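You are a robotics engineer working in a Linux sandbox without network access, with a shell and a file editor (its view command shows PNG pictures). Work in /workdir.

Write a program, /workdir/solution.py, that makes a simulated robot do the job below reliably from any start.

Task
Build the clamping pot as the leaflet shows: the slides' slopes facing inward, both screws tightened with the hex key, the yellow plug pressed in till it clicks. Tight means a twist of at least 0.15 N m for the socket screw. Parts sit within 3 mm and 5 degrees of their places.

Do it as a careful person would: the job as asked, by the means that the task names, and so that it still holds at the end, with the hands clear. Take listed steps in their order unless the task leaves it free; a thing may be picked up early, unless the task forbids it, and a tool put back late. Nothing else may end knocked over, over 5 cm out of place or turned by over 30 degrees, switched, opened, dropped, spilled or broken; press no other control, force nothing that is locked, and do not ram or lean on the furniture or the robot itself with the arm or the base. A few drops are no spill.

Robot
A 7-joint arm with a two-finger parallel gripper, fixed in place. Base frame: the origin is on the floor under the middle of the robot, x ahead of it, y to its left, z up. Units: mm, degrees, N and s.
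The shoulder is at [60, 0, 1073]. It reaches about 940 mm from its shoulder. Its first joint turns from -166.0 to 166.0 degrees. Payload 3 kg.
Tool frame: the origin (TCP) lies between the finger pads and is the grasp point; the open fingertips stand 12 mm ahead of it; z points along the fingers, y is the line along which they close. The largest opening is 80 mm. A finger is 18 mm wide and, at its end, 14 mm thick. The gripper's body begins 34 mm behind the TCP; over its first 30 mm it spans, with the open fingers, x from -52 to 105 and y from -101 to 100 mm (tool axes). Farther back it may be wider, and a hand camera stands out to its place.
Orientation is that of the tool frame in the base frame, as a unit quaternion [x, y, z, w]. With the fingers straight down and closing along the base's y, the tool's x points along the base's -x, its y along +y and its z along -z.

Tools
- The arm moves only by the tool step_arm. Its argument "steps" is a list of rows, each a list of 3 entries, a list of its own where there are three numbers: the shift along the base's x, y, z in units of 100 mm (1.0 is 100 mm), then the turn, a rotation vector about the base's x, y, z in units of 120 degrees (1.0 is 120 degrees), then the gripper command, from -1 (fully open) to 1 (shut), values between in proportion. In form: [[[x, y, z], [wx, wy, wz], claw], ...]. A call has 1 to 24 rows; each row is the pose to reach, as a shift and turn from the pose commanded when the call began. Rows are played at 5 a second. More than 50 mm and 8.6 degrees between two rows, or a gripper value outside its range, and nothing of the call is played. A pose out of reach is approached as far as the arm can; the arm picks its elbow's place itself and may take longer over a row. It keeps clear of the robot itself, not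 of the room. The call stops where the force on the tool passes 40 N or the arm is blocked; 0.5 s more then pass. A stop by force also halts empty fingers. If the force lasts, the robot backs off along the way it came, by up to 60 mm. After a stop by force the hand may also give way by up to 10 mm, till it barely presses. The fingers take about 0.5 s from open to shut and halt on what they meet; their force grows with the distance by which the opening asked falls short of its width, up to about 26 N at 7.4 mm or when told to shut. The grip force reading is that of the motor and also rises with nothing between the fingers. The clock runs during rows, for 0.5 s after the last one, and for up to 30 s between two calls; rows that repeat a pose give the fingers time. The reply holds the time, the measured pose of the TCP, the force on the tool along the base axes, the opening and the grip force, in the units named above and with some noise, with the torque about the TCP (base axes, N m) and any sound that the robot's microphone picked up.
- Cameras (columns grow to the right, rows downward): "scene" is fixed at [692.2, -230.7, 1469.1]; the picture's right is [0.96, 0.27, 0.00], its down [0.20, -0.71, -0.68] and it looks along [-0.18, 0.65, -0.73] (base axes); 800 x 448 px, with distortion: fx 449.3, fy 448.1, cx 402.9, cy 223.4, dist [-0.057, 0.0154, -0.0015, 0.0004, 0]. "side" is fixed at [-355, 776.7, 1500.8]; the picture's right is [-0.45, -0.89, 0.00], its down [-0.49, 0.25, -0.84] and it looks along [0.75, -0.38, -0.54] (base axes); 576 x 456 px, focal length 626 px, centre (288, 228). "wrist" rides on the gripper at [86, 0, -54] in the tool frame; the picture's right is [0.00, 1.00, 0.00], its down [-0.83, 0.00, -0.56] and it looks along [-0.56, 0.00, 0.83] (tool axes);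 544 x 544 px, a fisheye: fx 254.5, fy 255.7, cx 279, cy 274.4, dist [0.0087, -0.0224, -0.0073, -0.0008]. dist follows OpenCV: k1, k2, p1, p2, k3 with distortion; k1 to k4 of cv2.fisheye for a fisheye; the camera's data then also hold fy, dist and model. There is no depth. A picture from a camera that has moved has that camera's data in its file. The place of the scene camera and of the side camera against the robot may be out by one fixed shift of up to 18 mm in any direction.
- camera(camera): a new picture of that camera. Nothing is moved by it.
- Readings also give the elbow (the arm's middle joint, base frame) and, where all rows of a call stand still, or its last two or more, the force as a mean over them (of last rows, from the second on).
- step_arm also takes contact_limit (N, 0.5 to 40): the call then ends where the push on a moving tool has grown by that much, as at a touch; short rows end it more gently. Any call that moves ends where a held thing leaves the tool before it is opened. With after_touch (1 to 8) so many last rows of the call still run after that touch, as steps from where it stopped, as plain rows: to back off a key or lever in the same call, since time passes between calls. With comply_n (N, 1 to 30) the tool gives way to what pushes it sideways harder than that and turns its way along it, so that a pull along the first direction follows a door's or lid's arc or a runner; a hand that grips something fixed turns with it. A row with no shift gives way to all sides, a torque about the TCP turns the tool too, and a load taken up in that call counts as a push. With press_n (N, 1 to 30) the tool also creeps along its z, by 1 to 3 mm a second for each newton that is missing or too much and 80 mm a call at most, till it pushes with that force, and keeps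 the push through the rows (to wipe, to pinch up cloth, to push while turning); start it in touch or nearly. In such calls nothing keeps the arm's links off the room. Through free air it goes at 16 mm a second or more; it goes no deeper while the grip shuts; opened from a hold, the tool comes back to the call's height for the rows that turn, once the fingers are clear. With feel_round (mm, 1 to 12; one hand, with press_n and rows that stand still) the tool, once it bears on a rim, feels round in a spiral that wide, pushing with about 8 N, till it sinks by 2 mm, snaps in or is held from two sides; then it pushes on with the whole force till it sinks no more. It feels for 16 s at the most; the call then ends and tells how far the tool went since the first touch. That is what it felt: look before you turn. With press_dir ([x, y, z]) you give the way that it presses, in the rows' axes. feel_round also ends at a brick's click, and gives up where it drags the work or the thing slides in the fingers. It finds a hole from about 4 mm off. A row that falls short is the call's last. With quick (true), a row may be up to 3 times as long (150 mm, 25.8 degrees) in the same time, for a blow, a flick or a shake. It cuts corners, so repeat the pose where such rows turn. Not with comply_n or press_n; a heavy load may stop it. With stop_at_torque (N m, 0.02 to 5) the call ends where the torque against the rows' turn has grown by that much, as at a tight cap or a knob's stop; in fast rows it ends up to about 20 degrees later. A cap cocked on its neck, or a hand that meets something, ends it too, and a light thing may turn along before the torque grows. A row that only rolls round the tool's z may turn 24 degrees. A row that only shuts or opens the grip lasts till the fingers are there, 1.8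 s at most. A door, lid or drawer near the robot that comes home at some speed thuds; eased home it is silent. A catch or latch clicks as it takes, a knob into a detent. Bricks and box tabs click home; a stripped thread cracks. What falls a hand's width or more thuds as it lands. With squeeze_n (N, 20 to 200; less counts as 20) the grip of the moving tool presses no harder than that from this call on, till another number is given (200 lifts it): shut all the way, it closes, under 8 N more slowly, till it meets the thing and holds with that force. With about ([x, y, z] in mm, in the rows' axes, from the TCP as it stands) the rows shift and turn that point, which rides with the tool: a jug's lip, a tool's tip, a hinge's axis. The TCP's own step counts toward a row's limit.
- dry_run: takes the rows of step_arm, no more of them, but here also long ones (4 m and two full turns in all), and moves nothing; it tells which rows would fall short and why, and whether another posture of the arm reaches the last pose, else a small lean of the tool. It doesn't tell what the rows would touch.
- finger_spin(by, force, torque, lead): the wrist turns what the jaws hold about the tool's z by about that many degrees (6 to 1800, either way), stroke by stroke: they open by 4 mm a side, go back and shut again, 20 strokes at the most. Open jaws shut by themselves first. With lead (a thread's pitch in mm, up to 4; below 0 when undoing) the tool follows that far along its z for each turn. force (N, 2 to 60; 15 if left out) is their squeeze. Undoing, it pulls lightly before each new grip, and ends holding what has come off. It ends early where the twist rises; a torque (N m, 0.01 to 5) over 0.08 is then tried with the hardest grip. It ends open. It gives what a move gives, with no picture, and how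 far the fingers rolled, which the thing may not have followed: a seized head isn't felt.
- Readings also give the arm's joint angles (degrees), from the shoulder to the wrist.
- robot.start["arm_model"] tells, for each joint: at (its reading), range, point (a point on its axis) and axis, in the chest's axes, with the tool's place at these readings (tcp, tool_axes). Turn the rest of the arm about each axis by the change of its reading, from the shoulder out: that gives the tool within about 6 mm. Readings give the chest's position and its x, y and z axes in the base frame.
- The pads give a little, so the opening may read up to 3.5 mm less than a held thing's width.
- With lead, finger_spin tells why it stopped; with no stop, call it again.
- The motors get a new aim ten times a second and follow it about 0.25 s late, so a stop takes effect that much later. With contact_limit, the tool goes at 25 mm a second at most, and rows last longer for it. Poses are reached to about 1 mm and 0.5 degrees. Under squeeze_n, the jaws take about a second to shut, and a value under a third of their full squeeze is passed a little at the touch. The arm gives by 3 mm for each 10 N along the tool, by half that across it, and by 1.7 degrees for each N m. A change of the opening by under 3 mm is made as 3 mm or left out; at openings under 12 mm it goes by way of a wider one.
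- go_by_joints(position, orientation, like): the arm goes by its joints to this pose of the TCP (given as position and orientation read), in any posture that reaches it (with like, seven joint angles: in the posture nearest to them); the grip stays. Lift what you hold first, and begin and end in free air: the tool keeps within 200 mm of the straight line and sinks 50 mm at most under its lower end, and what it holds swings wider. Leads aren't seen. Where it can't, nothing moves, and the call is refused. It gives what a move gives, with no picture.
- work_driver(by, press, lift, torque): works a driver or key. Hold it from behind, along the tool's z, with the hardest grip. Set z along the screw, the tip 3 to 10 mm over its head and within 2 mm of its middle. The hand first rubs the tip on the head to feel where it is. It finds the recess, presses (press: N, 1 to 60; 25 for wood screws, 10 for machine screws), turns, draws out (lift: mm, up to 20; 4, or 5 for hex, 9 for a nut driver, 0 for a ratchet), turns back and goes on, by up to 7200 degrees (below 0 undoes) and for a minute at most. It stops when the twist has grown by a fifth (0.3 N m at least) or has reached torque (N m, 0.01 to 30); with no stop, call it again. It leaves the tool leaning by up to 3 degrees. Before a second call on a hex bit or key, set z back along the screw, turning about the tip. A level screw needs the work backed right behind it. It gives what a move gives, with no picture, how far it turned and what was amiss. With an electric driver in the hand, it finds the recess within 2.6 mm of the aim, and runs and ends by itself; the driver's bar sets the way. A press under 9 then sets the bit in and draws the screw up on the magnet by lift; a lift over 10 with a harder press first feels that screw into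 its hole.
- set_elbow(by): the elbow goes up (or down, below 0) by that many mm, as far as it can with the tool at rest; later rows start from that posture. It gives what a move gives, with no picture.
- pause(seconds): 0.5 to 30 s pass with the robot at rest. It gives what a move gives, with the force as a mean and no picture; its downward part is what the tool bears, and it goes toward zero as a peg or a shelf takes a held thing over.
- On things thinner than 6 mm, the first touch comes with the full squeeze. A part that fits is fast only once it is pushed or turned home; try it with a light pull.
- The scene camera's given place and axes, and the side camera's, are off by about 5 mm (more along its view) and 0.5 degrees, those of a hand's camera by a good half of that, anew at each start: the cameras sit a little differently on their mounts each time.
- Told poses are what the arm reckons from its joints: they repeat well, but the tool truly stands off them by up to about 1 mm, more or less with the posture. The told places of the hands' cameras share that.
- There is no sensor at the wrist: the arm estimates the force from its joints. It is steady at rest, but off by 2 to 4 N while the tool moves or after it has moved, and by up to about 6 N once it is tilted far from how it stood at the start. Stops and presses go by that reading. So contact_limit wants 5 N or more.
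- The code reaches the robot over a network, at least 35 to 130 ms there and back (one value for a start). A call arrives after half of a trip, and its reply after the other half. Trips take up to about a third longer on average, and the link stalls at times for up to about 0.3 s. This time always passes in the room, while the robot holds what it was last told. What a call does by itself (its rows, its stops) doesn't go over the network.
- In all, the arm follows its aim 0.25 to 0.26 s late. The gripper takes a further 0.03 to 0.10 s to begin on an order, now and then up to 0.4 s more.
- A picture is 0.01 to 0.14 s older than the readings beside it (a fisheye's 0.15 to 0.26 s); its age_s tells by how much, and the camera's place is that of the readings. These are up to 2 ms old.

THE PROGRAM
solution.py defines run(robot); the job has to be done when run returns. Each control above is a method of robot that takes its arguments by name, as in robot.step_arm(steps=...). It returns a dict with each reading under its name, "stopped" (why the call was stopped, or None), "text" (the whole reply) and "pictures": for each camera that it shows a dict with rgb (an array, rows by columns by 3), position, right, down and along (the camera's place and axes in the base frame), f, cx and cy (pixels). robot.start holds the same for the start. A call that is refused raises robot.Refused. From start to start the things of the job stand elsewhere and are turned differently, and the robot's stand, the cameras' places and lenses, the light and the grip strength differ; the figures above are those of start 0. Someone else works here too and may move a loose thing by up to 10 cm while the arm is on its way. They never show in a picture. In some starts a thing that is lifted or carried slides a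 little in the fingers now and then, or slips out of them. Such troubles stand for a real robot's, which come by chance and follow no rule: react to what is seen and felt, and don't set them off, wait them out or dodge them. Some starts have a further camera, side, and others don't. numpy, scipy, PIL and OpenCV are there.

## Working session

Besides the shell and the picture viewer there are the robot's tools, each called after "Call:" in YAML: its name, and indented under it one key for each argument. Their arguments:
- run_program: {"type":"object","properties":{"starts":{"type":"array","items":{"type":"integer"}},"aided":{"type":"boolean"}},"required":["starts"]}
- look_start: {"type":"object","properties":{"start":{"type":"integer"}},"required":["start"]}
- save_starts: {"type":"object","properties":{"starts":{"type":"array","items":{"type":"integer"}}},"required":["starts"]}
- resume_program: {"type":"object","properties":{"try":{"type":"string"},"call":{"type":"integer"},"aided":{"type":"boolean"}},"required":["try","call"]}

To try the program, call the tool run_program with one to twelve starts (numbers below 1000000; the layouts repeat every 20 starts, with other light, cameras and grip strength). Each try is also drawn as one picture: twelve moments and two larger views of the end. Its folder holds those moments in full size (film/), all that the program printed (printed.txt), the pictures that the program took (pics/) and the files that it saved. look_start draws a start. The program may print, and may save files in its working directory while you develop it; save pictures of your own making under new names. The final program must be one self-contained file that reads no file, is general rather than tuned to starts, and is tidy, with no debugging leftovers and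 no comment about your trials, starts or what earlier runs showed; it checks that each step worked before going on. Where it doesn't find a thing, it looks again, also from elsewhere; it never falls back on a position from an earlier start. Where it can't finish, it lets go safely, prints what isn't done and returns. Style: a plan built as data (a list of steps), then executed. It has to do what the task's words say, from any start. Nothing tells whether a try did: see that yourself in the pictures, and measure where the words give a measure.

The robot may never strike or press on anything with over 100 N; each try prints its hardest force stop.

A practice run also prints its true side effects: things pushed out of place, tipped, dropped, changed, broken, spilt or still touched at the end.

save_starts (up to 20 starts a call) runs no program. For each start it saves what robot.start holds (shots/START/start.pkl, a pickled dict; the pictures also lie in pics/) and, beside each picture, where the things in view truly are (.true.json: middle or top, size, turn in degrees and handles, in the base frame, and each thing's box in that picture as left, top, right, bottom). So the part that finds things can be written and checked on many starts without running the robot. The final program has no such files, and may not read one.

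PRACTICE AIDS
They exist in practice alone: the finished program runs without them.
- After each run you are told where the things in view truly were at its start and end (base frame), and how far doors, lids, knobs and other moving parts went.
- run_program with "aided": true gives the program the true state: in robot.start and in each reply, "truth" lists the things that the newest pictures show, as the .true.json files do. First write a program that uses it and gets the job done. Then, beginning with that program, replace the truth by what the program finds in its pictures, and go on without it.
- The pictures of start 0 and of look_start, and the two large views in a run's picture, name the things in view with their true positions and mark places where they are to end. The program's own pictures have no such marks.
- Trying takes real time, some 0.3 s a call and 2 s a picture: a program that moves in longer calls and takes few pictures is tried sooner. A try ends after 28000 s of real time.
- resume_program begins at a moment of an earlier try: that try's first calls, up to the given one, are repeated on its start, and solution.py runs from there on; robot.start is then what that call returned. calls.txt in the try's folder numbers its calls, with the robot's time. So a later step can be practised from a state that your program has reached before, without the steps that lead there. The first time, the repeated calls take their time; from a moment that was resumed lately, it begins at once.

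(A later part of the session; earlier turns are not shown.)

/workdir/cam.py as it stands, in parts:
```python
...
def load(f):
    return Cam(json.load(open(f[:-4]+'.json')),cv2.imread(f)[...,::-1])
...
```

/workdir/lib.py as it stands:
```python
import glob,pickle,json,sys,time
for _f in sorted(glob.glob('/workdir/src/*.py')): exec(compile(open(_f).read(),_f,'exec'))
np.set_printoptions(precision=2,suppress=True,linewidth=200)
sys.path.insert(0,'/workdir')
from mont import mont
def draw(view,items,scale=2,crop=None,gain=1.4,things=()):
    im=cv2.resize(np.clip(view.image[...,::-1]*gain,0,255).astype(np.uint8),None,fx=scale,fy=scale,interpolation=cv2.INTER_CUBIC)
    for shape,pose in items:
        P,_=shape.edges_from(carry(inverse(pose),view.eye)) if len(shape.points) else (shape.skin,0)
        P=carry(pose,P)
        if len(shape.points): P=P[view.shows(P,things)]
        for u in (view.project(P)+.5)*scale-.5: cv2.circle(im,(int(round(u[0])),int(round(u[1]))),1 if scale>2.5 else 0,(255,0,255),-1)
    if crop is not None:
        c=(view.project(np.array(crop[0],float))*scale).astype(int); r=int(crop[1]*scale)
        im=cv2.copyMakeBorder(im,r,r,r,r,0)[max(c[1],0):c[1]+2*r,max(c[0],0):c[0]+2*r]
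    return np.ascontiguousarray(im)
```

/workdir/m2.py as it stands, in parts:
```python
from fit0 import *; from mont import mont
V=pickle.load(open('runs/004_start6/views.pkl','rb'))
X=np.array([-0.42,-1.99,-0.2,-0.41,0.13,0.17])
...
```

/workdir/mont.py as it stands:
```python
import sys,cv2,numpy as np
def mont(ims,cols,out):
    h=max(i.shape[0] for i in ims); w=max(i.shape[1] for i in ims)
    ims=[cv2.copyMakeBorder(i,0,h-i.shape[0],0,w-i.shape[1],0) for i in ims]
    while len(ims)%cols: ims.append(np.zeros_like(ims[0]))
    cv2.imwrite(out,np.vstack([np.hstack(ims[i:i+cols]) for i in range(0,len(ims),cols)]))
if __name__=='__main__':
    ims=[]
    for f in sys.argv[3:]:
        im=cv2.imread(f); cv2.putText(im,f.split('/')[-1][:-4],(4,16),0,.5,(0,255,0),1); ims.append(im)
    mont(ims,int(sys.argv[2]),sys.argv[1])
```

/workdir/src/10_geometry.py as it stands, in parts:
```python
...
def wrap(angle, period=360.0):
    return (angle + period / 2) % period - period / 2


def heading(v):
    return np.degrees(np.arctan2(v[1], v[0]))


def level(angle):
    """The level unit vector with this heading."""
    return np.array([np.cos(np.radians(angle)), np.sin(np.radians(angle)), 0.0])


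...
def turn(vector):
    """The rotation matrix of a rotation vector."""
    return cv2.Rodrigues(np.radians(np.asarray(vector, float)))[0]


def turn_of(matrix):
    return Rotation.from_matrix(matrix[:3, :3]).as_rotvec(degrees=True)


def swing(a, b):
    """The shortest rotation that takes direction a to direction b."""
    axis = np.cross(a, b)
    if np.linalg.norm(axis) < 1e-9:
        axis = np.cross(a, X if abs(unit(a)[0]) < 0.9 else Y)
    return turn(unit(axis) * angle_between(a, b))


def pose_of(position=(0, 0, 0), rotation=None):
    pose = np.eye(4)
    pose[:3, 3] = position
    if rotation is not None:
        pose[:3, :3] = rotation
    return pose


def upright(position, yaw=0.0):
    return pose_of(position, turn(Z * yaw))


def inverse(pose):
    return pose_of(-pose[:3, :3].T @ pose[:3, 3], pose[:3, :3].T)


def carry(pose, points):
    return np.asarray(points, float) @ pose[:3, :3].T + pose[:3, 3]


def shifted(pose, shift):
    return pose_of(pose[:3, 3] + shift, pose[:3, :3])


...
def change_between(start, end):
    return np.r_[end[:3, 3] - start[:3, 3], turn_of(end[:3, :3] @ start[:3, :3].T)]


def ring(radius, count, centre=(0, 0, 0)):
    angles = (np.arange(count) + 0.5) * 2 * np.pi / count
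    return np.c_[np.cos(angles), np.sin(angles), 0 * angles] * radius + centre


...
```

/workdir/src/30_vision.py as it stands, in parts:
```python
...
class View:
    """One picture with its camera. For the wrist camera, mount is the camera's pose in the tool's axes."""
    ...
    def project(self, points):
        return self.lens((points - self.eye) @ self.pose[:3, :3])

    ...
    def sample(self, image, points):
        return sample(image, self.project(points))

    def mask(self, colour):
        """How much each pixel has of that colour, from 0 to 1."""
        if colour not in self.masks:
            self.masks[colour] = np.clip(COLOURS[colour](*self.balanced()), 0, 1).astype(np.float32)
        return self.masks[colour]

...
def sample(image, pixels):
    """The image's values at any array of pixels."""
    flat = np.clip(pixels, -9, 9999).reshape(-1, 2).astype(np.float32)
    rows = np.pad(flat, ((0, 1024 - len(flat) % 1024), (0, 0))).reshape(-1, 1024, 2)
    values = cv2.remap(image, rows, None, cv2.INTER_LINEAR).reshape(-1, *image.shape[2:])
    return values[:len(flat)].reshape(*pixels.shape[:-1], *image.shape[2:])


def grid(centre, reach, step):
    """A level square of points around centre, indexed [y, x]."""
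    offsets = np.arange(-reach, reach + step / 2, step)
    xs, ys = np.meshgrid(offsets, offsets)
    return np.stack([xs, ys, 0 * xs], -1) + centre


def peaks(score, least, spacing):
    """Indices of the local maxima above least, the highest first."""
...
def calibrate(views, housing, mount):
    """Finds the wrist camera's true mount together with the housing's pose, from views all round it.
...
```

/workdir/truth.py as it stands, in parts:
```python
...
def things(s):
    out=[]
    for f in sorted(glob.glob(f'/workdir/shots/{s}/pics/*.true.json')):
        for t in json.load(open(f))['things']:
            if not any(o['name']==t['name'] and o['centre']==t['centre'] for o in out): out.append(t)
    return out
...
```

View /workdir/pics/a.png

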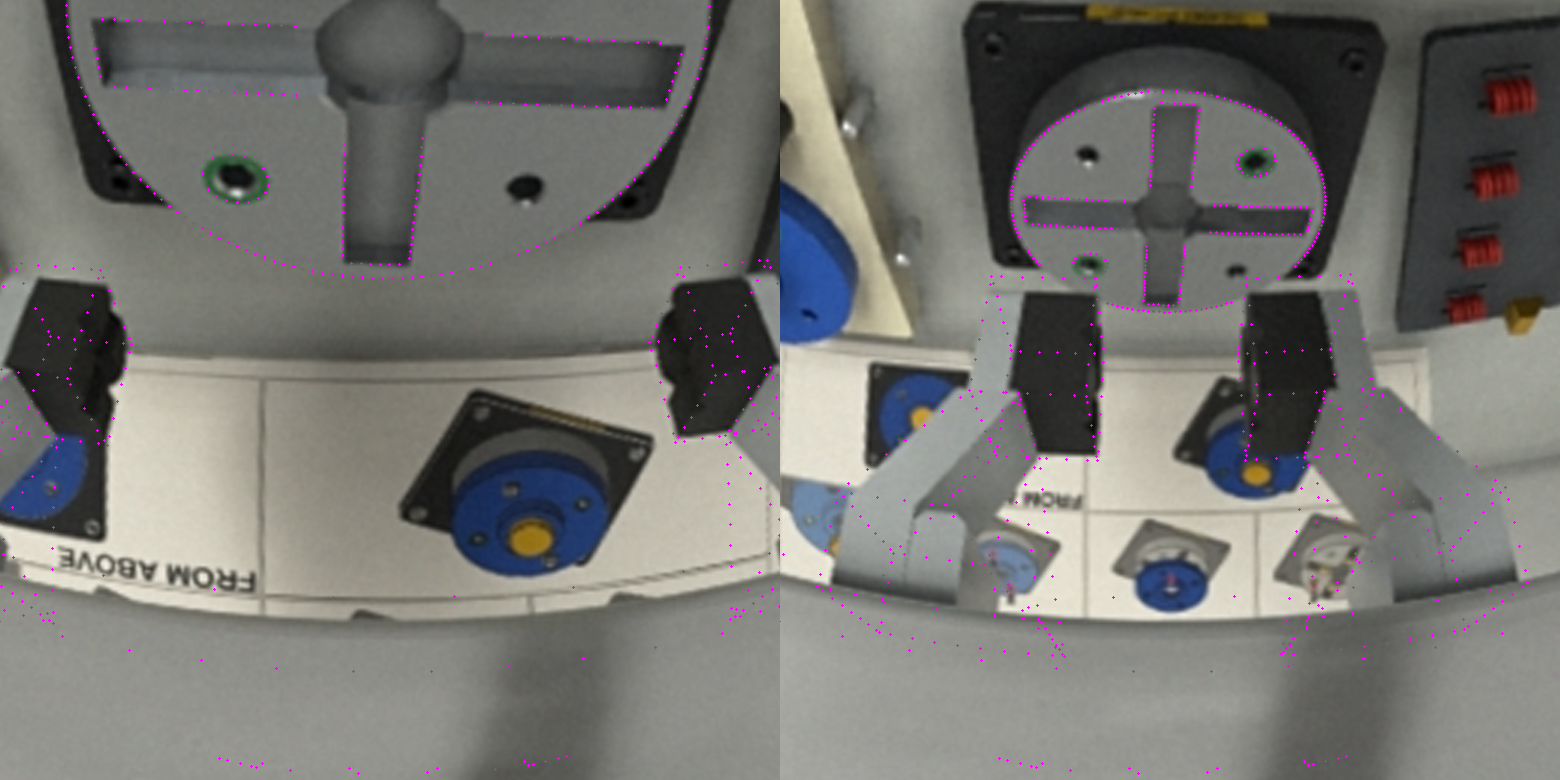

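```bash
cd /workdir; cat > src/40_arm.py <<'E'


# ---------------------------------------------------------------- the arm

DOWN = np.diag([-1.0, 1.0, -1.0])
SHOULDER = np.array([60.0, 0.0, 1073.0])
YAW_RANGE = (-105.0, 195.0)      # of the tool, against the direction in which the arm points


def tool_turn(yaw, tilt=0.0, roll=0.0):
    """Fingers down, the camera looking along yaw. A positive tilt lifts the camera's side."""
    return turn(Z * yaw) @ turn(Y * tilt) @ turn(X * roll) @ DOWN


def lean_and_yaw(pose):
    """The tool's lean off the vertical (a rotation vector), and its yaw as the wrist joint has to count it."""
    lean = swing(-Z, pose[:3, 2])
    bearing = heading(pose[:3, 3] - 210 * pose[:3, 2] - SHOULDER)
    yaw = heading((lean.T @ pose[:3, :3] @ DOWN)[:, 0])
    return turn_of(lean), bearing + 45 + wrap(yaw - bearing - 45), bearing


def strain(pose):
    """Roughly how far the pose lies beyond what the arm reaches with ease; below zero it is within."""
    _, yaw, bearing = lean_and_yaw(pose)
    wrist = pose[:3, 3] - 210 * pose[:3, 2] - SHOULDER
    ahead = wrist @ pose[:3, 2]
    stretch = np.hypot(np.sqrt(max(wrist @ wrist - ahead ** 2, 0)) - 88, ahead)
    return max(stretch - 708, 330 - stretch, YAW_RANGE[0] - yaw + bearing, yaw - bearing - YAW_RANGE[1])


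def between(start, end, step=45.0):
    """Poses from start (left out) to end, turning the way round that the wrist allows."""
    (lean0, yaw0, _), (lean1, yaw1, _) = lean_and_yaw(start), lean_and_yaw(end)
    shift = end[:3, 3] - start[:3, 3]
    count = int(np.ceil(max(1e-3, np.linalg.norm(shift) / step, (np.linalg.norm(lean1 - lean0) + abs(yaw1 - yaw0)) / 8)))
    return [pose_of(start[:3, 3] + share * shift,
                    turn(lean0 + share * (lean1 - lean0)) @ tool_turn(yaw0 + share * (yaw1 - yaw0)))
            for share in np.arange(1, count + 1) / count]


class Arm:
    """Drives the robot to absolute poses and keeps its last readings."""

    def __init__(self, robot):
        self.robot = robot
        self.read(robot.start)
        self.aim = self.pose
        self.claw = float(np.clip(1 - self.opening / 40, -1, 1))
        self.mount = inverse(self.pose) @ View(robot.start["pictures"]["wrist"]).told

    def read(self, reply):
        self.reply, self.text, self.stopped = reply, reply["text"], reply["stopped"]
        self.pose = pose_of(reply["position"], Rotation.from_quat(reply["orientation"]).as_matrix())
        self.opening, self.force = reply["gripper_width"], np.array(reply["force"], float)

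    def rows(self, poses):
        changes = [change_between(self.aim, pose) for pose in poses]
        return [[(change[:3] / 100).tolist(), (change[3:] / 120).tolist(), self.claw] for change in changes]

    def play(self, poses, **options):
        """Goes through the poses. Returns whether it came to the last one without a stop."""
        for first in range(0, len(poses), 20):
            batch = poses[first:first + 20]
            self.read(self.robot.step_arm(steps=self.rows(batch), **options))
            short = "out of reach" in self.text
            self.aim = self.pose if self.stopped or short or "press_n" in options else batch[-1]
            if self.stopped or short:
                return False
        return True

    def move(self, *poses, step=45.0, settle=1, **options):
        path = [self.aim]
        for pose in poses:
            path += between(path[-1], pose, step)
        return self.play(path[1:] + path[-1:] * settle, **options)

    def grip(self, opening, **options):
        self.claw = float(np.clip(1 - opening / 40, -1, 1))
        self.play([self.aim] * 2, **options)

    def look(self):
        return View(self.robot.camera(camera="wrist")["pictures"]["wrist"], self.pose, self.opening, self.mount)

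    def pose_to_see(self, target, yaw, tilt, distance):
        """The tool pose that has the target in the middle of the wrist picture."""
        rotation = tool_turn(yaw, tilt)
        return pose_of(target - rotation @ carry(self.mount, Z * distance), rotation)
E
cat > src/50_find.py <<'E'


# ---------------------------------------------------------------- finding the kit

def disc(radius):
    size = int(np.ceil(radius))
    kernel = (np.hypot(*np.mgrid[-size:size + 1, -size:size + 1]) <= radius).astype(np.float32)
    return kernel / kernel.sum()


def spot(image, inner, outer):
    """How much more of the image lies within inner cells of each cell than in the ring out to outer."""
    within, all_of = (cv2.filter2D(image.astype(np.float32), -1, disc(r)) for r in (inner, outer))
    return within - (all_of * outer ** 2 - within * inner ** 2) / (outer ** 2 - inner ** 2)


def kit_guesses(views):
    """Places to look for the housing: it stands between the blue cover and the red springs."""
    points = grid(np.array([0, 0, BENCH_GUESS + 30]), 1000, 4)
    guesses = []
    for view in views:
        shown = view.within(view.project(points), 1)
        blue, red = (view.sample(view.mask(colour), points) * shown for colour in ("blue", "red"))
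        round_blue = spot(blue, 16.5, 25)
        springs = cv2.filter2D(np.minimum(np.maximum(spot(red, 2.5, 6), 0), red), -1, disc(24))
        for index in peaks(round_blue, 0.4, 20)[:3]:
            apart = np.linalg.norm(points - points[index], axis=-1)
            beside = springs * (apart > 280) * (apart < 480)
            middle = points[beside >= 0.9 * beside.max()].mean(0) if beside.max() > 0.005 else points[index]
            guesses.append((round_blue[index] + min(20 * beside.max(), 0.5), (points[index] + middle) / 2))
    return [place for _, place in sorted(guesses, key=lambda guess: -guess[0])]


def ring_pairs(view, centre, reach):
    """Poses of the things that have two green rings on a diagonal, as the housing and the cover do."""
    points = grid(centre, reach, 1.0)
    green = view.sample(view.mask("green"), points) * view.within(view.project(points))
    score = spot(green, 8.5, 14)
    rings = [(score[index], points[index]) for index in peaks(score, 0.04, 10)[:12]]
    pairs = [(min(s, t), upright((a + b) / 2, heading(b - a) - 45)) for (s, a), (t, b) in itertools.combinations(rings, 2)
             if abs(np.linalg.norm(b - a) / np.hypot(2 * HOLE, 2 * HOLE) - 1) < 0.1]
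    return [pose for _, pose in sorted(pairs, key=lambda pair: -pair[0])]


def find_housing(view, centre):
    for pose in ring_pairs(view, centre, 330):
        if view.sample(view.mask("blue"), carry(pose, ring(50, 24))).mean() < 0.2:
            pose, agree = fit(HOUSING, pose, [view], [5, 5, 15, 0.05, 0.05, 4], (5, 4, 3, 2, 1.5))
            if agree > 0.45:
                return pose
    return None
E
python3 - <<'E'
from lib import *; from truth import things
for s in range(20):
    d=pickle.load(open(f'shots/{s}/start.pkl','rb')); h=np.array(things(s)[0]['centre'])
    t=time.time()
    print(s,[[int(np.linalg.norm((g-h)[:2])) for g in kit_guesses([View(d['pictures'][c])])] for c in d['pictures']],[int(np.linalg.norm((g-h)[:2])) for g in kit_guesses([View(p) for p in d['pictures'].values()])],round(time.time()-t,1))
E
```

```text
0 [[29], [24], [24]] [29, 24, 24] 0.7
1 [[36], [196], [24]] [36, 24, 196] 0.7
2 [[41], [49], [33]] [49, 33, 41] 0.8
3 [[19], [21], [35]] [35, 21, 19] 0.8
4 [[67], [82], [67]] [67, 82, 67] 0.8
5 [[80], [51], [37]] [51, 37, 80] 0.8
6 [[55], [233], [45]] [45, 55, 233] 0.8
7 [[25], [19], [35]] [35, 25, 19] 0.7
8 [[34], [37], [25]] [34, 25, 37] 0.7
9 [[49], [54], [56]] [49, 56, 54] 0.7
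10 [[23], [35], [34]] [23, 34, 35] 0.7
11 [[38], [43], [45]] [45, 38, 43] 0.7
12 [[33], [60, 126], [45]] [33, 45, 60, 126] 0.7
13 [[57], [58], [43]] [58, 43, 57] 0.7
14 [[38], [43, 123], [40]] [38, 40, 43, 123] 0.7
15 [[61], [55], [57]] [61, 57, 55] 0.7
16 [[17], [30], [30]] [30, 30, 17] 0.7
17 [[67], [225], [53]] [53, 67, 225] 0.7
18 [[20], [22], [15]] [15, 20, 22] 0.7
19 [[59], [84], [67]] [59, 67, 84] 0.7
```

```bash
cd /workdir; cat > solution.py <<'E'
exec(open('/workdir/lib.py').read())
def run(robot):
    a=Arm(robot); out=[]
    def snap(tag):
        r=robot.camera(camera='wrist'); p=r['pictures']['wrist']
        out.append(dict(pic=dict(p),tool=a.pose,w=a.opening,tag=tag,truth=r['truth'])); return View(p,a.pose,a.opening,a.mount)
    g=kit_guesses([View(p) for p in robot.start['pictures'].values()])[0]
    b=heading(g-SHOULDER)
    a.move(a.pose_to_see(g,b,5,290),settle=2); v=snap('over')
    h=find_housing(v,g); m0=a.mount
    V=[]
    for dy,tilt,dist in [(0,0,165),(-85,5,165),(-85,30,165),(0,-20,200),(85,5,165),(85,30,165),(170,10,165)]:
        a.move(a.pose_to_see(h[:3,3],b+dy,tilt,dist),settle=2); V.append(snap('cal'))
    a.mount,h2,q=calibrate(V,h,a.mount); print('cal',change_between(m0,a.mount),change_between(h,h2),h2[:3,3],heading(h2[:,0]),q, robot.start['truth'][0]['centre'],robot.start['truth'][0]['yaw']); h=h2
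    T=robot.start['truth']; cov=[t for t in T if 'cover' in t['name']][0]
    tray=upright(cov['centre'],cov['yaw'])@pose_of((0,-68,0)); mat=np.mean([t['centre'] for t in T if 'slide' in t['name']],0)
    a.move(shifted(a.aim,Z*60))
    eyes=[('mat',mat+level(b)*u+level(b+90)*w) for u,w in [(0,-60),(-20,60),(-120,0)]]+[('tray',carry(tray,(x,y,0))) for x,y in [(-130,60),(-130,-130),(110,-170),(120,10)]]
    for tag,e in eyes:
        e=np.r_[e[:2],985]
        for tilt in (25,12,0,-12,-25):
            R=tool_turn(heading(e-SHOULDER),tilt); p=pose_of(e-R@a.mount[:3,3],R)
            if strain(p)<0: break
        print(tag,tilt,a.move(p,settle=2),change_between(p,a.pose)); snap(tag)
    pickle.dump(dict(views=out,mount=a.mount,housing=h),open('views.pkl','wb'))
E
```

```text
(no output)
```

Call:
run_program:
  starts: [0,1,2,3,4,5,6,7,8,9]
  aided: true

```text
start 0: the program ran to its end; ended at 46 s after 32 calls; force stops 0; side effects: none; picture: runs/005_start0/film.png
truly, at the start (base frame, mm): pot housing middle [621.0, 444.0, 762.0], turned -44.0 degrees; bronze slide middle [428.0, 595.0, 760.0], turned -149.0 degrees; die spring middle [387.0, 491.0, 760.0], turned 28.0 degrees; bronze slide middle [385.0, 585.0, 760.0], turned -141.0 degrees; die spring middle [431.0, 515.0, 760.0], turned 28.0 degrees; bronze slide middle [456.0, 621.0, 760.0], turned -96.0 degrees; die spring middle [475.0, 539.0, 760.0], turned 28.0 degrees; bronze slide middle [518.0, 617.0, 760.0], turned 63.0 degrees; die spring middle [519.0, 563.0, 760.0], turned 28.0 degrees; centre bush middle [667.0, 285.0, 779.0], turned -45.0 degrees; pot cover middle [762.0, 317.0, 780.0], turned -45.0 degrees; dowel pin middle [624.0, 304.0, 755.0], turned 97.0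 degrees; dowel pin middle [627.0, 198.0, 761.0], turned -45.0 degrees; socket screw middle [626.0, 143.0, 745.0], turned 132.0 degrees; socket screw middle [658.0, 229.0, 763.0], turned -45.0 degrees; chip plug middle [669.0, 85.0, 749.0], turned -130.0 degrees
truly, at the end (base frame, mm): pot housing middle [621.0, 444.0, 762.0], turned -44.0 degrees; bronze slide middle [428.0, 595.0, 760.0], turned -149.0 degrees; die spring middle [387.0, 491.0, 760.0], turned 28.0 degrees; bronze slide middle [385.0, 585.0, 760.0], turned -141.0 degrees; die spring middle [431.0, 515.0, 760.0], turned 28.0 degrees; bronze slide middle [456.0, 621.0, 760.0], turned -96.0 degrees; die spring middle [475.0, 539.0, 760.0], turned 28.0 degrees; bronze slide middle [518.0, 617.0, 760.0], turned 63.0 degrees; die spring middle [519.0, 563.0, 760.0], turned 28.0 degrees; centre bush middle [667.0, 285.0, 779.0], turned -45.0 degrees; pot cover middle [762.0, 317.0, 780.0], turned -45.0 degrees; dowel pin middle [624.0, 304.0, 755.0], turned 97.0 degrees; dowel pin middle [627.0, 198.0, 761.0], turned -45.0 degrees; socket screw middle [626.0, 143.0, 745.0], turned 132.0 degrees; socket screw middle [658.0, 229.0, 763.0], turned -45.0 degrees; chip plug middle [669.0, 85.0, 749.0], turned -130.0 degrees
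cal [ 1.77 -0.52 -0.97  0.15 -0.11  0.12] [ 0.45 -1.61  1.43  0.   -0.01 -0.04] [621.21 443.96 784.04] 135.9572465929884 0.8638429758870352 [621.0, 444.0, 762.0] -44.0
mat 0 True [-0.14 -0.01 -0.23 -0.05  0.1  -0.04]
mat -12 True [-0.41  0.12  0.02  0.06  0.09 -0.04]
mat 25 True [-0.47 -0.2  -0.28  0.2  -0.07 -0.11]
tray -12 True [-0.27 -0.33 -0.68 -0.18  0.07  0.05]
tray 25 True [ 0.31  0.04 -0.18 -0.09  0.09 -0.07]
tray 25 True [-0.38 -0.09 -0.18  0.05 -0.01 -0.05]
tray -25 True [-0.17  0.09  0.41 -0.   -0.02 -0.02]

start 1: the program ran to its end; ended at 47 s after 32 calls; force stops 0; side effects: none; picture: runs/005_start1/film.png
truly, at the start (base frame, mm): pot housing middle [569.0, 396.0, 762.0], turned -44.0 degrees; bronze slide middle [399.0, 607.0, 760.0], turned -44.0 degrees; die spring middle [394.0, 462.0, 760.0], turned 47.0 degrees; bronze slide middle [340.0, 571.0, 748.0], turned 41.0 degrees; die spring middle [428.0, 499.0, 760.0], turned 47.0 degrees; bronze slide middle [419.0, 575.0, 760.0], turned -43.0 degrees; die spring middle [461.0, 536.0, 760.0], turned 47.0 degrees; bronze slide middle [510.0, 509.0, 748.0], turned 61.0 degrees; die spring middle [495.0, 572.0, 760.0], turned 47.0 degrees; centre bush middle [631.0, 250.0, 779.0], turned -45.0 degrees; pot cover middle [727.0, 281.0, 780.0], turned -45.0 degrees; dowel pin middle [651.0, 329.0, 755.0], turned 143.0 degrees; dowel pin middle [590.0, 56.0, 755.0], turned 175.0 degrees; socket screw middle [522.0, 197.0, 745.0], turned 51.0 degrees; socket screw middle [798.0, 227.0, 745.0], turned -73.0 degrees; chip plug middle [635.0, 119.0, 766.0], turned -45.0 degrees
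truly, at the end (base frame, mm): pot housing middle [569.0, 396.0, 762.0], turned -44.0 degrees; bronze slide middle [399.0, 607.0, 760.0], turned -44.0 degrees; die spring middle [394.0, 462.0, 760.0], turned 47.0 degrees; bronze slide middle [340.0, 571.0, 748.0], turned 41.0 degrees; die spring middle [428.0, 499.0, 760.0], turned 47.0 degrees; bronze slide middle [419.0, 575.0, 760.0], turned -43.0 degrees; die spring middle [461.0, 536.0, 760.0], turned 47.0 degrees; bronze slide middle [510.0, 509.0, 748.0], turned 61.0 degrees; die spring middle [495.0, 572.0, 760.0], turned 47.0 degrees; centre bush middle [631.0, 250.0, 779.0], turned -45.0 degrees; pot cover middle [727.0, 281.0, 780.0], turned -45.0 degrees; dowel pin middle [651.0, 329.0, 755.0], turned 143.0 degrees; dowel pin middle [590.0, 56.0, 755.0], turned 175.0 degrees; socket screw middle [522.0, 197.0, 745.0], turned 51.0 degrees; socket screw middle [798.0, 227.0, 745.0], turned -73.0 degrees; chip plug middle [635.0, 119.0, 766.0], turned -45.0 degrees
cal [ 5.82  1.07 -1.56 -0.02 -0.34 -0.34] [-4.73 -1.16  2.69 -0.    0.    0.42] [568.81 395.59 783.64] 135.74999694298418 0.8308861183490439 [569.0, 396.0, 762.0] -44.0
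mat 12 True [-0.17 -0.25  0.07 -0.02 -0.09 -0.04]
mat 0 True [-0.03 -0.06  0.56  0.04  0.16 -0.01]
mat 25 True [-0.35 -0.13  0.12  0.04  0.14 -0.09]
tray 0 True [ 0.16 -0.7  -0.04 -0.06  0.22 -0.08]
tray 25 True [-0.24  0.19  0.12 -0.04  0.14  0.19]
tray 25 True [ 0.19 -0.25  0.02  0.21 -0.15  0.13]
tray -12 True [-0.2   0.24 -0.19  0.19  0.01  0.17]

start 2: the program ran to its end; ended at 46 s after 32 calls; force stops 0; side effects: none; picture: runs/005_start2/film.png
truly, at the start (base frame, mm): pot housing middle [548.0, 380.0, 762.0], turned 130.0 degrees; bronze slide middle [401.0, 556.0, 760.0], turned -43.0 degrees; die spring middle [396.0, 460.0, 760.0], turned 52.0 degrees; bronze slide middle [363.0, 490.0, 760.0], turned -72.0 degrees; die spring middle [427.0, 500.0, 760.0], turned 52.0 degrees; bronze slide middle [337.0, 533.0, 760.0], turned -142.0 degrees; die spring middle [457.0, 539.0, 760.0], turned 52.0 degrees; bronze slide middle [463.0, 658.0, 748.0], turned -34.0 degrees; die spring middle [488.0, 579.0, 760.0], turned 52.0 degrees; centre bush middle [630.0, 259.0, 779.0], turned -44.0 degrees; pot cover middle [725.0, 292.0, 780.0], turned -44.0 degrees; dowel pin middle [562.0, 199.0, 761.0], turned -44.0 degrees; dowel pin middle [549.0, 235.0, 755.0], turned -127.0 degrees; socket screw middle [593.0, 231.0, 763.0], turned -44.0 degrees; socket screw middle [621.0, 203.0, 763.0], turned -44.0 degrees; chip plug middle [635.0, 128.0, 766.0], turned -44.0 degrees
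truly, at the end (base frame, mm): pot housing middle [548.0, 380.0, 762.0], turned 130.0 degrees; bronze slide middle [401.0, 556.0, 760.0], turned -43.0 degrees; die spring middle [396.0, 460.0, 760.0], turned 52.0 degrees; bronze slide middle [363.0, 490.0, 760.0], turned -72.0 degrees; die spring middle [427.0, 500.0, 760.0], turned 52.0 degrees; bronze slide middle [337.0, 533.0, 760.0], turned -142.0 degrees; die spring middle [457.0, 539.0, 760.0], turned 52.0 degrees; bronze slide middle [463.0, 658.0, 748.0], turned -34.0 degrees; die spring middle [488.0, 579.0, 760.0], turned 52.0 degrees; centre bush middle [630.0, 259.0, 779.0], turned -44.0 degrees; pot cover middle [725.0, 292.0, 780.0], turned -44.0 degrees; dowel pin middle [562.0, 199.0, 761.0], turned -44.0 degrees; dowel pin middle [549.0, 235.0, 755.0], turned -127.0 degrees; socket screw middle [593.0, 231.0, 763.0], turned -44.0 degrees; socket screw middle [621.0, 203.0, 763.0], turned -44.0 degrees; chip plug middle [635.0, 128.0, 766.0], turned -44.0 degrees
cal [ 4.45 -0.26 -0.52  0.07 -0.11  0.05] [-2.91 -2.59  0.8   0.   -0.   -0.02] [548.9  379.55 783.8 ] -49.865280106534726 0.8402079375815836 [548.0, 380.0, 762.0] 130.0
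mat 25 True [-0.5  -0.2  -0.54 -0.11  0.14 -0.04]
mat 12 True [-0.54  0.15  0.09  0.18 -0.04  0.06]
mat 25 True [-0.63 -0.29 -0.34 -0.    0.11  0.27]
tray 0 True [ 0.15 -0.37 -0.01  0.11  0.03 -0.03]
tray 25 True [-0.28 -0.72  0.16  0.32  0.14 -0.06]
tray 25 True [-0.18 -0.07 -0.04  0.26  0.33  0.02]
tray -12 True [-0.6  -0.14 -0.41 -0.06  0.32  0.18]

start 3: the program ran to its end; ended at 48 s after 32 calls; force stops 0; side effects: none; picture: runs/005_start3/film.png
truly, at the start (base frame, mm): pot housing middle [528.0, 511.0, 762.0], turned -45.0 degrees; bronze slide middle [319.0, 694.0, 748.0], turned 129.0 degrees; die spring middle [356.0, 558.0, 760.0], turned 45.0 degrees; bronze slide middle [343.0, 615.0, 760.0], turned -171.0 degrees; die spring middle [392.0, 594.0, 760.0], turned 45.0 degrees; bronze slide middle [384.0, 648.0, 760.0], turned 141.0 degrees; die spring middle [427.0, 629.0, 760.0], turned 45.0 degrees; bronze slide middle [388.0, 762.0, 746.0], turned 84.0 degrees; die spring middle [462.0, 665.0, 760.0], turned 45.0 degrees; centre bush middle [596.0, 356.0, 779.0], turned -45.0 degrees; pot cover middle [692.0, 387.0, 780.0], turned -45.0 degrees; dowel pin middle [540.0, 227.0, 755.0], turned 171.0 degrees; dowel pin middle [581.0, 403.0, 755.0], turned -8.0 degrees; socket screw middle [591.0, 137.0, 745.0], turned -161.0 degrees; socket screw middle [718.0, 282.0, 745.0], turned -20.0 degrees; chip plug middle [600.0, 225.0, 766.0], turned -45.0 degrees
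truly, at the end (base frame, mm): pot housing middle [528.0, 511.0, 762.0], turned -45.0 degrees; bronze slide middle [319.0, 694.0, 748.0], turned 129.0 degrees; die spring middle [356.0, 558.0, 760.0], turned 45.0 degrees; bronze slide middle [343.0, 615.0, 760.0], turned -171.0 degrees; die spring middle [392.0, 594.0, 760.0], turned 45.0 degrees; bronze slide middle [384.0, 648.0, 760.0], turned 141.0 degrees; die spring middle [427.0, 629.0, 760.0], turned 45.0 degrees; bronze slide middle [388.0, 762.0, 746.0], turned 84.0 degrees; die spring middle [462.0, 665.0, 760.0], turned 45.0 degrees; centre bush middle [596.0, 356.0, 779.0], turned -45.0 degrees; pot cover middle [692.0, 387.0, 780.0], turned -45.0 degrees; dowel pin middle [540.0, 227.0, 755.0], turned 171.0 degrees; dowel pin middle [581.0, 403.0, 755.0], turned -8.0 degrees; socket screw middle [591.0, 137.0, 745.0], turned -161.0 degrees; socket screw middle [718.0, 282.0, 745.0], turned -20.0 degrees; chip plug middle [600.0, 225.0, 766.0], turned -45.0 degrees
cal [-1.56 -0.45  2.05  0.14 -0.49 -0.21] [ 3.11  2.69 -1.7   0.    0.    0.17] [525.35 508.03 781.12] -44.97364786834143 0.12082190013007124 [528.0, 511.0, 762.0] -45.0
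mat -12 True [-0.59  0.03  0.23 -0.01  0.08 -0.01]
mat -25 True [-0.72  0.18  0.32  0.01  0.01  0.03]
mat 25 True [0.14 0.48 0.13 0.16 0.12 0.08]
tray -12 True [-0.06  0.24 -0.27 -0.04 -0.15 -0.33]
tray 25 True [-0.65  0.14  0.53  0.16 -0.21  0.09]
tray 25 True [-0.52 -0.15  0.43 -0.03 -0.21  0.01]
tray -12 True [ 0.08  0.08  0.63  0.23  0.02 -0.13]

start 4: the program ran to its end; ended at 45 s after 32 calls; force stops 0; side effects: none; picture: runs/005_start4/film.png
truly, at the start (base frame, mm): pot housing middle [518.0, 492.0, 762.0], turned 67.0 degrees; bronze slide middle [355.0, 627.0, 760.0], turned -45.0 degrees; die spring middle [385.0, 599.0, 760.0], turned 45.0 degrees; bronze slide middle [324.0, 658.0, 760.0], turned 120.0 degrees; die spring middle [421.0, 635.0, 760.0], turned 45.0 degrees; bronze slide middle [415.0, 754.0, 760.0], turned -45.0 degrees; die spring middle [456.0, 670.0, 760.0], turned 45.0 degrees; bronze slide middle [464.0, 627.0, 760.0], turned 159.0 degrees; die spring middle [491.0, 706.0, 760.0], turned 45.0 degrees; centre bush middle [632.0, 391.0, 779.0], turned -45.0 degrees; pot cover middle [727.0, 423.0, 780.0], turned -45.0 degrees; dowel pin middle [687.0, 552.0, 755.0], turned -45.0 degrees; dowel pin middle [534.0, 312.0, 755.0], turned 94.0 degrees; socket screw middle [594.0, 363.0, 763.0], turned -45.0 degrees; socket screw middle [622.0, 335.0, 763.0], turned -45.0 degrees; chip plug middle [635.0, 260.0, 766.0], turned -45.0 degrees
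truly, at the end (base frame, mm): pot housing middle [518.0, 492.0, 762.0], turned 67.0 degrees; bronze slide middle [355.0, 627.0, 760.0], turned -45.0 degrees; die spring middle [385.0, 599.0, 760.0], turned 45.0 degrees; bronze slide middle [324.0, 658.0, 760.0], turned 120.0 degrees; die spring middle [421.0, 635.0, 760.0], turned 45.0 degrees; bronze slide middle [415.0, 754.0, 760.0], turned -45.0 degrees; die spring middle [456.0, 670.0, 760.0], turned 45.0 degrees; bronze slide middle [464.0, 627.0, 760.0], turned 159.0 degrees; die spring middle [491.0, 706.0, 760.0], turned 45.0 degrees; centre bush middle [632.0, 391.0, 779.0], turned -45.0 degrees; pot cover middle [727.0, 423.0, 780.0], turned -45.0 degrees; dowel pin middle [687.0, 552.0, 755.0], turned -45.0 degrees; dowel pin middle [534.0, 312.0, 755.0], turned 94.0 degrees; socket screw middle [594.0, 363.0, 763.0], turned -45.0 degrees; socket screw middle [622.0, 335.0, 763.0], turned -45.0 degrees; chip plug middle [635.0, 260.0, 766.0], turned -45.0 degrees
cal [ 0.32 -2.02  0.96 -0.13 -0.08  0.02] [ 1.06 -1.31 -1.03  0.   -0.   -0.04] [517.85 492.21 784.08] 66.78493492295273 0.8414821595118083 [518.0, 492.0, 762.0] 67.0
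mat -12 True [-0.43 -0.23 -0.54 -0.21  0.02 -0.19]
mat -25 True [-0.35 -0.08 -0.08 -0.15 -0.12 -0.14]
mat 25 True [ 0.05  0.    0.82 -0.02 -0.07  0.01]
tray -25 True [ 0.28 -0.51 -0.08 -0.3   0.03  0.03]
tray 25 True [ 0.16 -0.26  0.22 -0.07 -0.01  0.03]
tray 25 True [ 0.   -0.41 -0.38 -0.15  0.21 -0.07]
tray -25 True [-0.34 -0.2  -0.58  0.15  0.19 -0.09]

start 5: the program ran to its end; ended at 47 s after 32 calls; force stops 0; side effects: none; picture: runs/005_start5/film.png
truly, at the start (base frame, mm): pot housing middle [453.0, 540.0, 762.0], turned -46.0 degrees; bronze slide middle [326.0, 672.0, 760.0], turned 25.0 degrees; die spring middle [274.0, 560.0, 760.0], turned 44.0 degrees; bronze slide middle [216.0, 610.0, 760.0], turned 86.0 degrees; die spring middle [310.0, 595.0, 760.0], turned 44.0 degrees; bronze slide middle [255.0, 669.0, 760.0], turned 46.0 degrees; die spring middle [345.0, 631.0, 760.0], turned 44.0 degrees; bronze slide middle [335.0, 745.0, 760.0], turned 71.0 degrees; die spring middle [380.0, 666.0, 760.0], turned 44.0 degrees; centre bush middle [525.0, 356.0, 779.0], turned -45.0 degrees; pot cover middle [621.0, 387.0, 780.0], turned -45.0 degrees; dowel pin middle [470.0, 235.0, 755.0], turned -100.0 degrees; dowel pin middle [559.0, 455.0, 755.0], turned -145.0 degrees; socket screw middle [406.0, 303.0, 745.0], turned 51.0 degrees; socket screw middle [700.0, 330.0, 745.0], turned 48.0 degrees; chip plug middle [529.0, 225.0, 766.0], turned -45.0 degrees
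truly, at the end (base frame, mm): pot housing middle [453.0, 540.0, 762.0], turned -46.0 degrees; bronze slide middle [326.0, 672.0, 760.0], turned 25.0 degrees; die spring middle [274.0, 560.0, 760.0], turned 44.0 degrees; bronze slide middle [216.0, 610.0, 760.0], turned 86.0 degrees; die spring middle [310.0, 595.0, 760.0], turned 44.0 degrees; bronze slide middle [255.0, 669.0, 760.0], turned 46.0 degrees; die spring middle [345.0, 631.0, 760.0], turned 44.0 degrees; bronze slide middle [335.0, 745.0, 760.0], turned 71.0 degrees; die spring middle [380.0, 666.0, 760.0], turned 44.0 degrees; centre bush middle [525.0, 356.0, 779.0], turned -45.0 degrees; pot cover middle [621.0, 387.0, 780.0], turned -45.0 degrees; dowel pin middle [470.0, 235.0, 755.0], turned -100.0 degrees; dowel pin middle [559.0, 455.0, 755.0], turned -145.0 degrees; socket screw middle [406.0, 303.0, 745.0], turned 51.0 degrees; socket screw middle [700.0, 330.0, 745.0], turned 48.0 degrees; chip plug middle [529.0, 225.0, 766.0], turned -45.0 degrees
cal [ 0.65 -0.25 -2.23  0.02 -0.01 -0.35] [-1.18  0.08  2.02  0.   -0.    0.32] [452.73 540.1  783.76] -46.20381010084242 0.8530934183472486 [453.0, 540.0, 762.0] -46.0
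mat 0 True [-0.57 -0.62 -0.37  0.13 -0.19  0.1 ]
mat -12 True [-0.26 -0.18  0.47  0.08 -0.1   0.1 ]
mat 25 True [-0.08 -0.31 -0.14 -0.08  0.01  0.15]
tray 12 True [-0.12 -0.39 -0.39 -0.06  0.31  0.08]
tray 25 True [-0.42 -0.35 -0.24 -0.1  -0.2   0.14]
tray 25 True [-0.04 -0.34 -0.24  0.1  -0.12  0.15]
tray 12 True [-0.46  0.17 -0.29  0.01  0.08  0.08]

start 6: the program ran to its end; ended at 46 s after 32 calls; force stops 0; side effects: none; picture: runs/005_start6/film.png
truly, at the start (base frame, mm): pot housing middle [496.0, 366.0, 762.0], turned -48.0 degrees; bronze slide middle [289.0, 497.0, 760.0], turned -90.0 degrees; die spring middle [362.0, 439.0, 760.0], turned 52.0 degrees; bronze slide middle [316.0, 473.0, 760.0], turned 66.0 degrees; die spring middle [392.0, 479.0, 760.0], turned 52.0 degrees; bronze slide middle [373.0, 568.0, 760.0], turned 129.0 degrees; die spring middle [423.0, 518.0, 760.0], turned 52.0 degrees; bronze slide middle [432.0, 597.0, 760.0], turned -47.0 degrees; die spring middle [453.0, 558.0, 760.0], turned 52.0 degrees; centre bush middle [596.0, 214.0, 779.0], turned -45.0 degrees; pot cover middle [692.0, 246.0, 780.0], turned -45.0 degrees; dowel pin middle [625.0, 310.0, 755.0], turned 35.0 degrees; dowel pin middle [570.0, 247.0, 755.0], turned 28.0 degrees; socket screw middle [559.0, 187.0, 763.0], turned -45.0 degrees; chip plug middle [600.0, 83.0, 766.0], turned -45.0 degrees; orange hex key middle [638.0, 121.0, 799.0], turned 45.0 degrees
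truly, at the end (base frame, mm): pot housing middle [496.0, 366.0, 762.0], turned -48.0 degrees; bronze slide middle [289.0, 497.0, 760.0], turned -90.0 degrees; die spring middle [362.0, 439.0, 760.0], turned 52.0 degrees; bronze slide middle [316.0, 473.0, 760.0], turned 66.0 degrees; die spring middle [392.0, 479.0, 760.0], turned 52.0 degrees; bronze slide middle [373.0, 568.0, 760.0], turned 129.0 degrees; die spring middle [423.0, 518.0, 760.0], turned 52.0 degrees; bronze slide middle [432.0, 597.0, 760.0], turned -47.0 degrees; die spring middle [453.0, 558.0, 760.0], turned 52.0 degrees; centre bush middle [596.0, 214.0, 779.0], turned -45.0 degrees; pot cover middle [692.0, 246.0, 780.0], turned -45.0 degrees; dowel pin middle [625.0, 310.0, 755.0], turned 35.0 degrees; dowel pin middle [570.0, 247.0, 755.0], turned 28.0 degrees; socket screw middle [559.0, 187.0, 763.0], turned -45.0 degrees; socket screw middle [727.0, 141.0, 745.0], turned 14.0 degrees; chip plug middle [600.0, 83.0, 766.0], turned -45.0 degrees
cal [ 2.46 -0.19  2.49 -0.2  -0.41  0.07] [-0.94 -0.18 -1.13  0.   -0.    0.03] [495.79 365.51 783.55] -48.455135486120064 0.8237871493987725 [496.0, 366.0, 762.0] -48.0
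mat 25 True [ 0.22  0.25  0.21  0.03 -0.12  0.18]
mat 25 True [ 0.25  0.23 -0.19  0.16 -0.09 -0.01]
mat 25 True [ 0.13 -0.3  -0.09  0.25 -0.03  0.33]
tray 25 True [ 0.52 -0.48  0.01 -0.   -0.14  0.12]
tray 25 True [-0.1  -0.15  0.01 -0.04 -0.22 -0.01]
tray 25 True [-0.04  0.29 -0.19 -0.06 -0.04  0.26]
tray 0 True [-0.56  0.17  0.54  0.24 -0.09 -0.21]

start 7: the program ran to its end; ended at 48 s after 32 calls; force stops 0; side effects: none; picture: runs/005_start7/film.png
truly, at the start (base frame, mm): pot housing middle [481.0, 526.0, 762.0], turned 70.0 degrees; bronze slide middle [222.0, 622.0, 748.0], turned 143.0 degrees; die spring middle [306.0, 598.0, 760.0], turned 44.0 degrees; bronze slide middle [318.0, 674.0, 760.0], turned -134.0 degrees; die spring middle [341.0, 633.0, 760.0], turned 44.0 degrees; bronze slide middle [276.0, 654.0, 760.0], turned -42.0 degrees; die spring middle [377.0, 668.0, 760.0], turned 44.0 degrees; bronze slide middle [280.0, 744.0, 748.0], turned -113.0 degrees; die spring middle [413.0, 703.0, 760.0], turned 44.0 degrees; centre bush middle [561.0, 391.0, 779.0], turned -45.0 degrees; pot cover middle [656.0, 423.0, 780.0], turned -45.0 degrees; dowel pin middle [457.0, 313.0, 755.0], turned -172.0 degrees; dowel pin middle [529.0, 240.0, 755.0], turned 83.0 degrees; socket screw middle [523.0, 363.0, 763.0], turned -45.0 degrees; socket screw middle [644.0, 274.0, 745.0], turned 63.0 degrees; chip plug middle [564.0, 260.0, 766.0], turned -45.0 degrees
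truly, at the end (base frame, mm): pot housing middle [481.0, 526.0, 762.0], turned 70.0 degrees; bronze slide middle [222.0, 622.0, 748.0], turned 143.0 degrees; die spring middle [306.0, 598.0, 760.0], turned 44.0 degrees; bronze slide middle [318.0, 674.0, 760.0], turned -134.0 degrees; die spring middle [341.0, 633.0, 760.0], turned 44.0 degrees; bronze slide middle [276.0, 654.0, 760.0], turned -42.0 degrees; die spring middle [377.0, 668.0, 760.0], turned 44.0 degrees; bronze slide middle [280.0, 744.0, 748.0], turned -113.0 degrees; die spring middle [413.0, 703.0, 760.0], turned 44.0 degrees; centre bush middle [561.0, 391.0, 779.0], turned -45.0 degrees; pot cover middle [656.0, 423.0, 780.0], turned -45.0 degrees; dowel pin middle [457.0, 313.0, 755.0], turned -172.0 degrees; dowel pin middle [529.0, 240.0, 755.0], turned 83.0 degrees; socket screw middle [523.0, 363.0, 763.0], turned -45.0 degrees; socket screw middle [644.0, 274.0, 745.0], turned 63.0 degrees; chip plug middle [564.0, 260.0, 766.0], turned -45.0 degrees
cal [ 0.69  0.83  1.39  0.18 -0.21  0.12] [ 0.2  -0.25 -1.11  0.   -0.01 -0.13] [481.51 525.79 784.25] -110.1323233303203 0.8148706790977498 [481.0, 526.0, 762.0] 70.0
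mat 0 True [-0.03 -0.42  0.01 -0.32  0.06 -0.14]
mat -12 True [-0.5   0.09  0.12 -0.3   0.13 -0.02]
mat 25 True [ 0.43 -0.02  0.13 -0.17 -0.03 -0.34]
tray -12 True [ 0.1  -0.6   0.02 -0.07  0.02 -0.07]
tray 25 True [ 0.15 -0.16 -0.07 -0.02 -0.17  0.02]
tray 25 True [ 0.35 -0.47 -0.27  0.03  0.09  0.05]
tray -12 True [-0.18 -0.38  0.32  0.02  0.13  0.07]

start 8: the program ran to its end; ended at 47 s after 32 calls; force stops 0; side effects: none; picture: runs/005_start8/film.png
truly, at the start (base frame, mm): pot housing middle [543.0, 525.0, 762.0], turned 74.0 degrees; bronze slide middle [334.0, 627.0, 760.0], turned -41.0 degrees; die spring middle [378.0, 589.0, 760.0], turned 49.0 degrees; bronze slide middle [367.0, 664.0, 760.0], turned -41.0 degrees; die spring middle [411.0, 626.0, 760.0], turned 49.0 degrees; bronze slide middle [400.0, 694.0, 760.0], turned 126.0 degrees; die spring middle [443.0, 664.0, 760.0], turned 49.0 degrees; bronze slide middle [325.0, 699.0, 748.0], turned -92.0 degrees; die spring middle [476.0, 702.0, 760.0], turned 49.0 degrees; centre bush middle [632.0, 391.0, 779.0], turned -45.0 degrees; pot cover middle [727.0, 423.0, 780.0], turned -45.0 degrees; dowel pin middle [563.0, 332.0, 761.0], turned -45.0 degrees; dowel pin middle [644.0, 212.0, 755.0], turned -166.0 degrees; socket screw middle [565.0, 275.0, 745.0], turned -173.0 degrees; socket screw middle [622.0, 335.0, 763.0], turned -45.0 degrees; chip plug middle [635.0, 260.0, 766.0], turned -45.0 degrees
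truly, at the end (base frame, mm): pot housing middle [543.0, 525.0, 762.0], turned 74.0 degrees; bronze slide middle [334.0, 627.0, 760.0], turned -41.0 degrees; die spring middle [378.0, 589.0, 760.0], turned 49.0 degrees; bronze slide middle [367.0, 664.0, 760.0], turned -41.0 degrees; die spring middle [411.0, 626.0, 760.0], turned 49.0 degrees; bronze slide middle [400.0, 694.0, 760.0], turned 126.0 degrees; die spring middle [443.0, 664.0, 760.0], turned 49.0 degrees; bronze slide middle [325.0, 699.0, 748.0], turned -92.0 degrees; die spring middle [476.0, 702.0, 760.0], turned 49.0 degrees; centre bush middle [632.0, 391.0, 779.0], turned -45.0 degrees; pot cover middle [727.0, 423.0, 780.0], turned -45.0 degrees; dowel pin middle [563.0, 332.0, 761.0], turned -45.0 degrees; dowel pin middle [644.0, 212.0, 755.0], turned -166.0 degrees; socket screw middle [565.0, 275.0, 745.0], turned -173.0 degrees; socket screw middle [622.0, 335.0, 763.0], turned -45.0 degrees; chip plug middle [635.0, 260.0, 766.0], turned -45.0 degrees
cal [-2.11 -0.35  2.9  -0.06 -0.27  0.03] [ 2.17  1.71 -2.76  0.   -0.   -0.07] [542.48 525.22 784.08] -105.98277118797586 0.7944559179342147 [543.0, 525.0, 762.0] 74.0
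mat -12 True [-0.69 -0.45 -0.13  0.06  0.01 -0.07]
mat -12 True [-0.37  0.08 -0.13 -0.13  0.06 -0.13]
mat 25 True [-0.1   0.06  0.19  0.19 -0.16  0.12]
tray -25 True [-0.06  0.1   0.    0.1   0.06 -0.12]
tray 25 True [-0.07 -0.09  0.29  0.06 -0.11 -0.13]
tray 25 True [ 0.03 -0.49  0.39 -0.01 -0.02 -0.1 ]
tray -25 True [-0.2  -0.18  0.2  -0.04  0.01 -0.12]

start 9: the program ran to its end; ended at 45 s after 32 calls; force stops 0; side effects: none; picture: runs/005_start9/film.png
truly, at the start (base frame, mm): pot housing middle [426.0, 405.0, 762.0], turned -52.0 degrees; bronze slide middle [206.0, 554.0, 760.0], turned 139.0 degrees; die spring middle [271.0, 494.0, 760.0], turned 45.0 degrees; bronze slide middle [264.0, 571.0, 760.0], turned -44.0 degrees; die spring middle [306.0, 530.0, 760.0], turned 45.0 degrees; bronze slide middle [308.0, 624.0, 760.0], turned 128.0 degrees; die spring middle [341.0, 566.0, 760.0], turned 45.0 degrees; bronze slide middle [392.0, 566.0, 760.0], turned 97.0 degrees; die spring middle [376.0, 602.0, 760.0], turned 45.0 degrees; centre bush middle [525.0, 285.0, 779.0], turned -45.0 degrees; pot cover middle [621.0, 317.0, 780.0], turned -45.0 degrees; dowel pin middle [451.0, 267.0, 755.0], turned 15.0 degrees; dowel pin middle [641.0, 416.0, 755.0], turned 40.0 degrees; socket screw middle [488.0, 257.0, 763.0], turned -45.0 degrees; socket screw middle [595.0, 150.0, 745.0], turned 175.0 degrees; chip plug middle [529.0, 154.0, 766.0], turned -45.0 degrees
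truly, at the end (base frame, mm): pot housing middle [426.0, 405.0, 762.0], turned -52.0 degrees; bronze slide middle [206.0, 554.0, 760.0], turned 139.0 degrees; die spring middle [271.0, 494.0, 760.0], turned 45.0 degrees; bronze slide middle [264.0, 571.0, 760.0], turned -44.0 degrees; die spring middle [306.0, 530.0, 760.0], turned 45.0 degrees; bronze slide middle [308.0, 624.0, 760.0], turned 128.0 degrees; die spring middle [341.0, 566.0, 760.0], turned 45.0 degrees; bronze slide middle [392.0, 566.0, 760.0], turned 97.0 degrees; die spring middle [376.0, 602.0, 760.0], turned 45.0 degrees; centre bush middle [525.0, 285.0, 779.0], turned -45.0 degrees; pot cover middle [621.0, 317.0, 780.0], turned -45.0 degrees; dowel pin middle [451.0, 267.0, 755.0], turned 15.0 degrees; dowel pin middle [641.0, 416.0, 755.0], turned 40.0 degrees; socket screw middle [488.0, 257.0, 763.0], turned -45.0 degrees; socket screw middle [595.0, 150.0, 745.0], turned 175.0 degrees; chip plug middle [529.0, 154.0, 766.0], turned -45.0 degrees
cal [-0.73  2.38  2.1  -0.   -0.3  -0.09] [-0.17  3.01 -1.62  0.   -0.    0.08] [426.74 405.19 783.9 ] -52.503453451964525 0.8219152312283791 [426.0, 405.0, 762.0] -52.0
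mat 25 True [-0.24  0.05  0.15 -0.05 -0.12  0.18]
mat 25 True [-0.42  0.2  -0.25  0.12  0.1   0.12]
mat 25 True [ 0.16 -0.05 -0.45 -0.04 -0.03  0.02]
tray 25 True [-0.21 -0.18 -0.45 -0.05  0.15  0.1 ]
tray 25 True [-0.01 -0.06 -0.55  0.19 -0.04 -0.15]
tray 25 True [ 0.48 -0.43  0.05  0.01  0.15  0.  ]
tray 25 True [ 0.5   0.18  0.25 -0.13  0.1   0.04]
```

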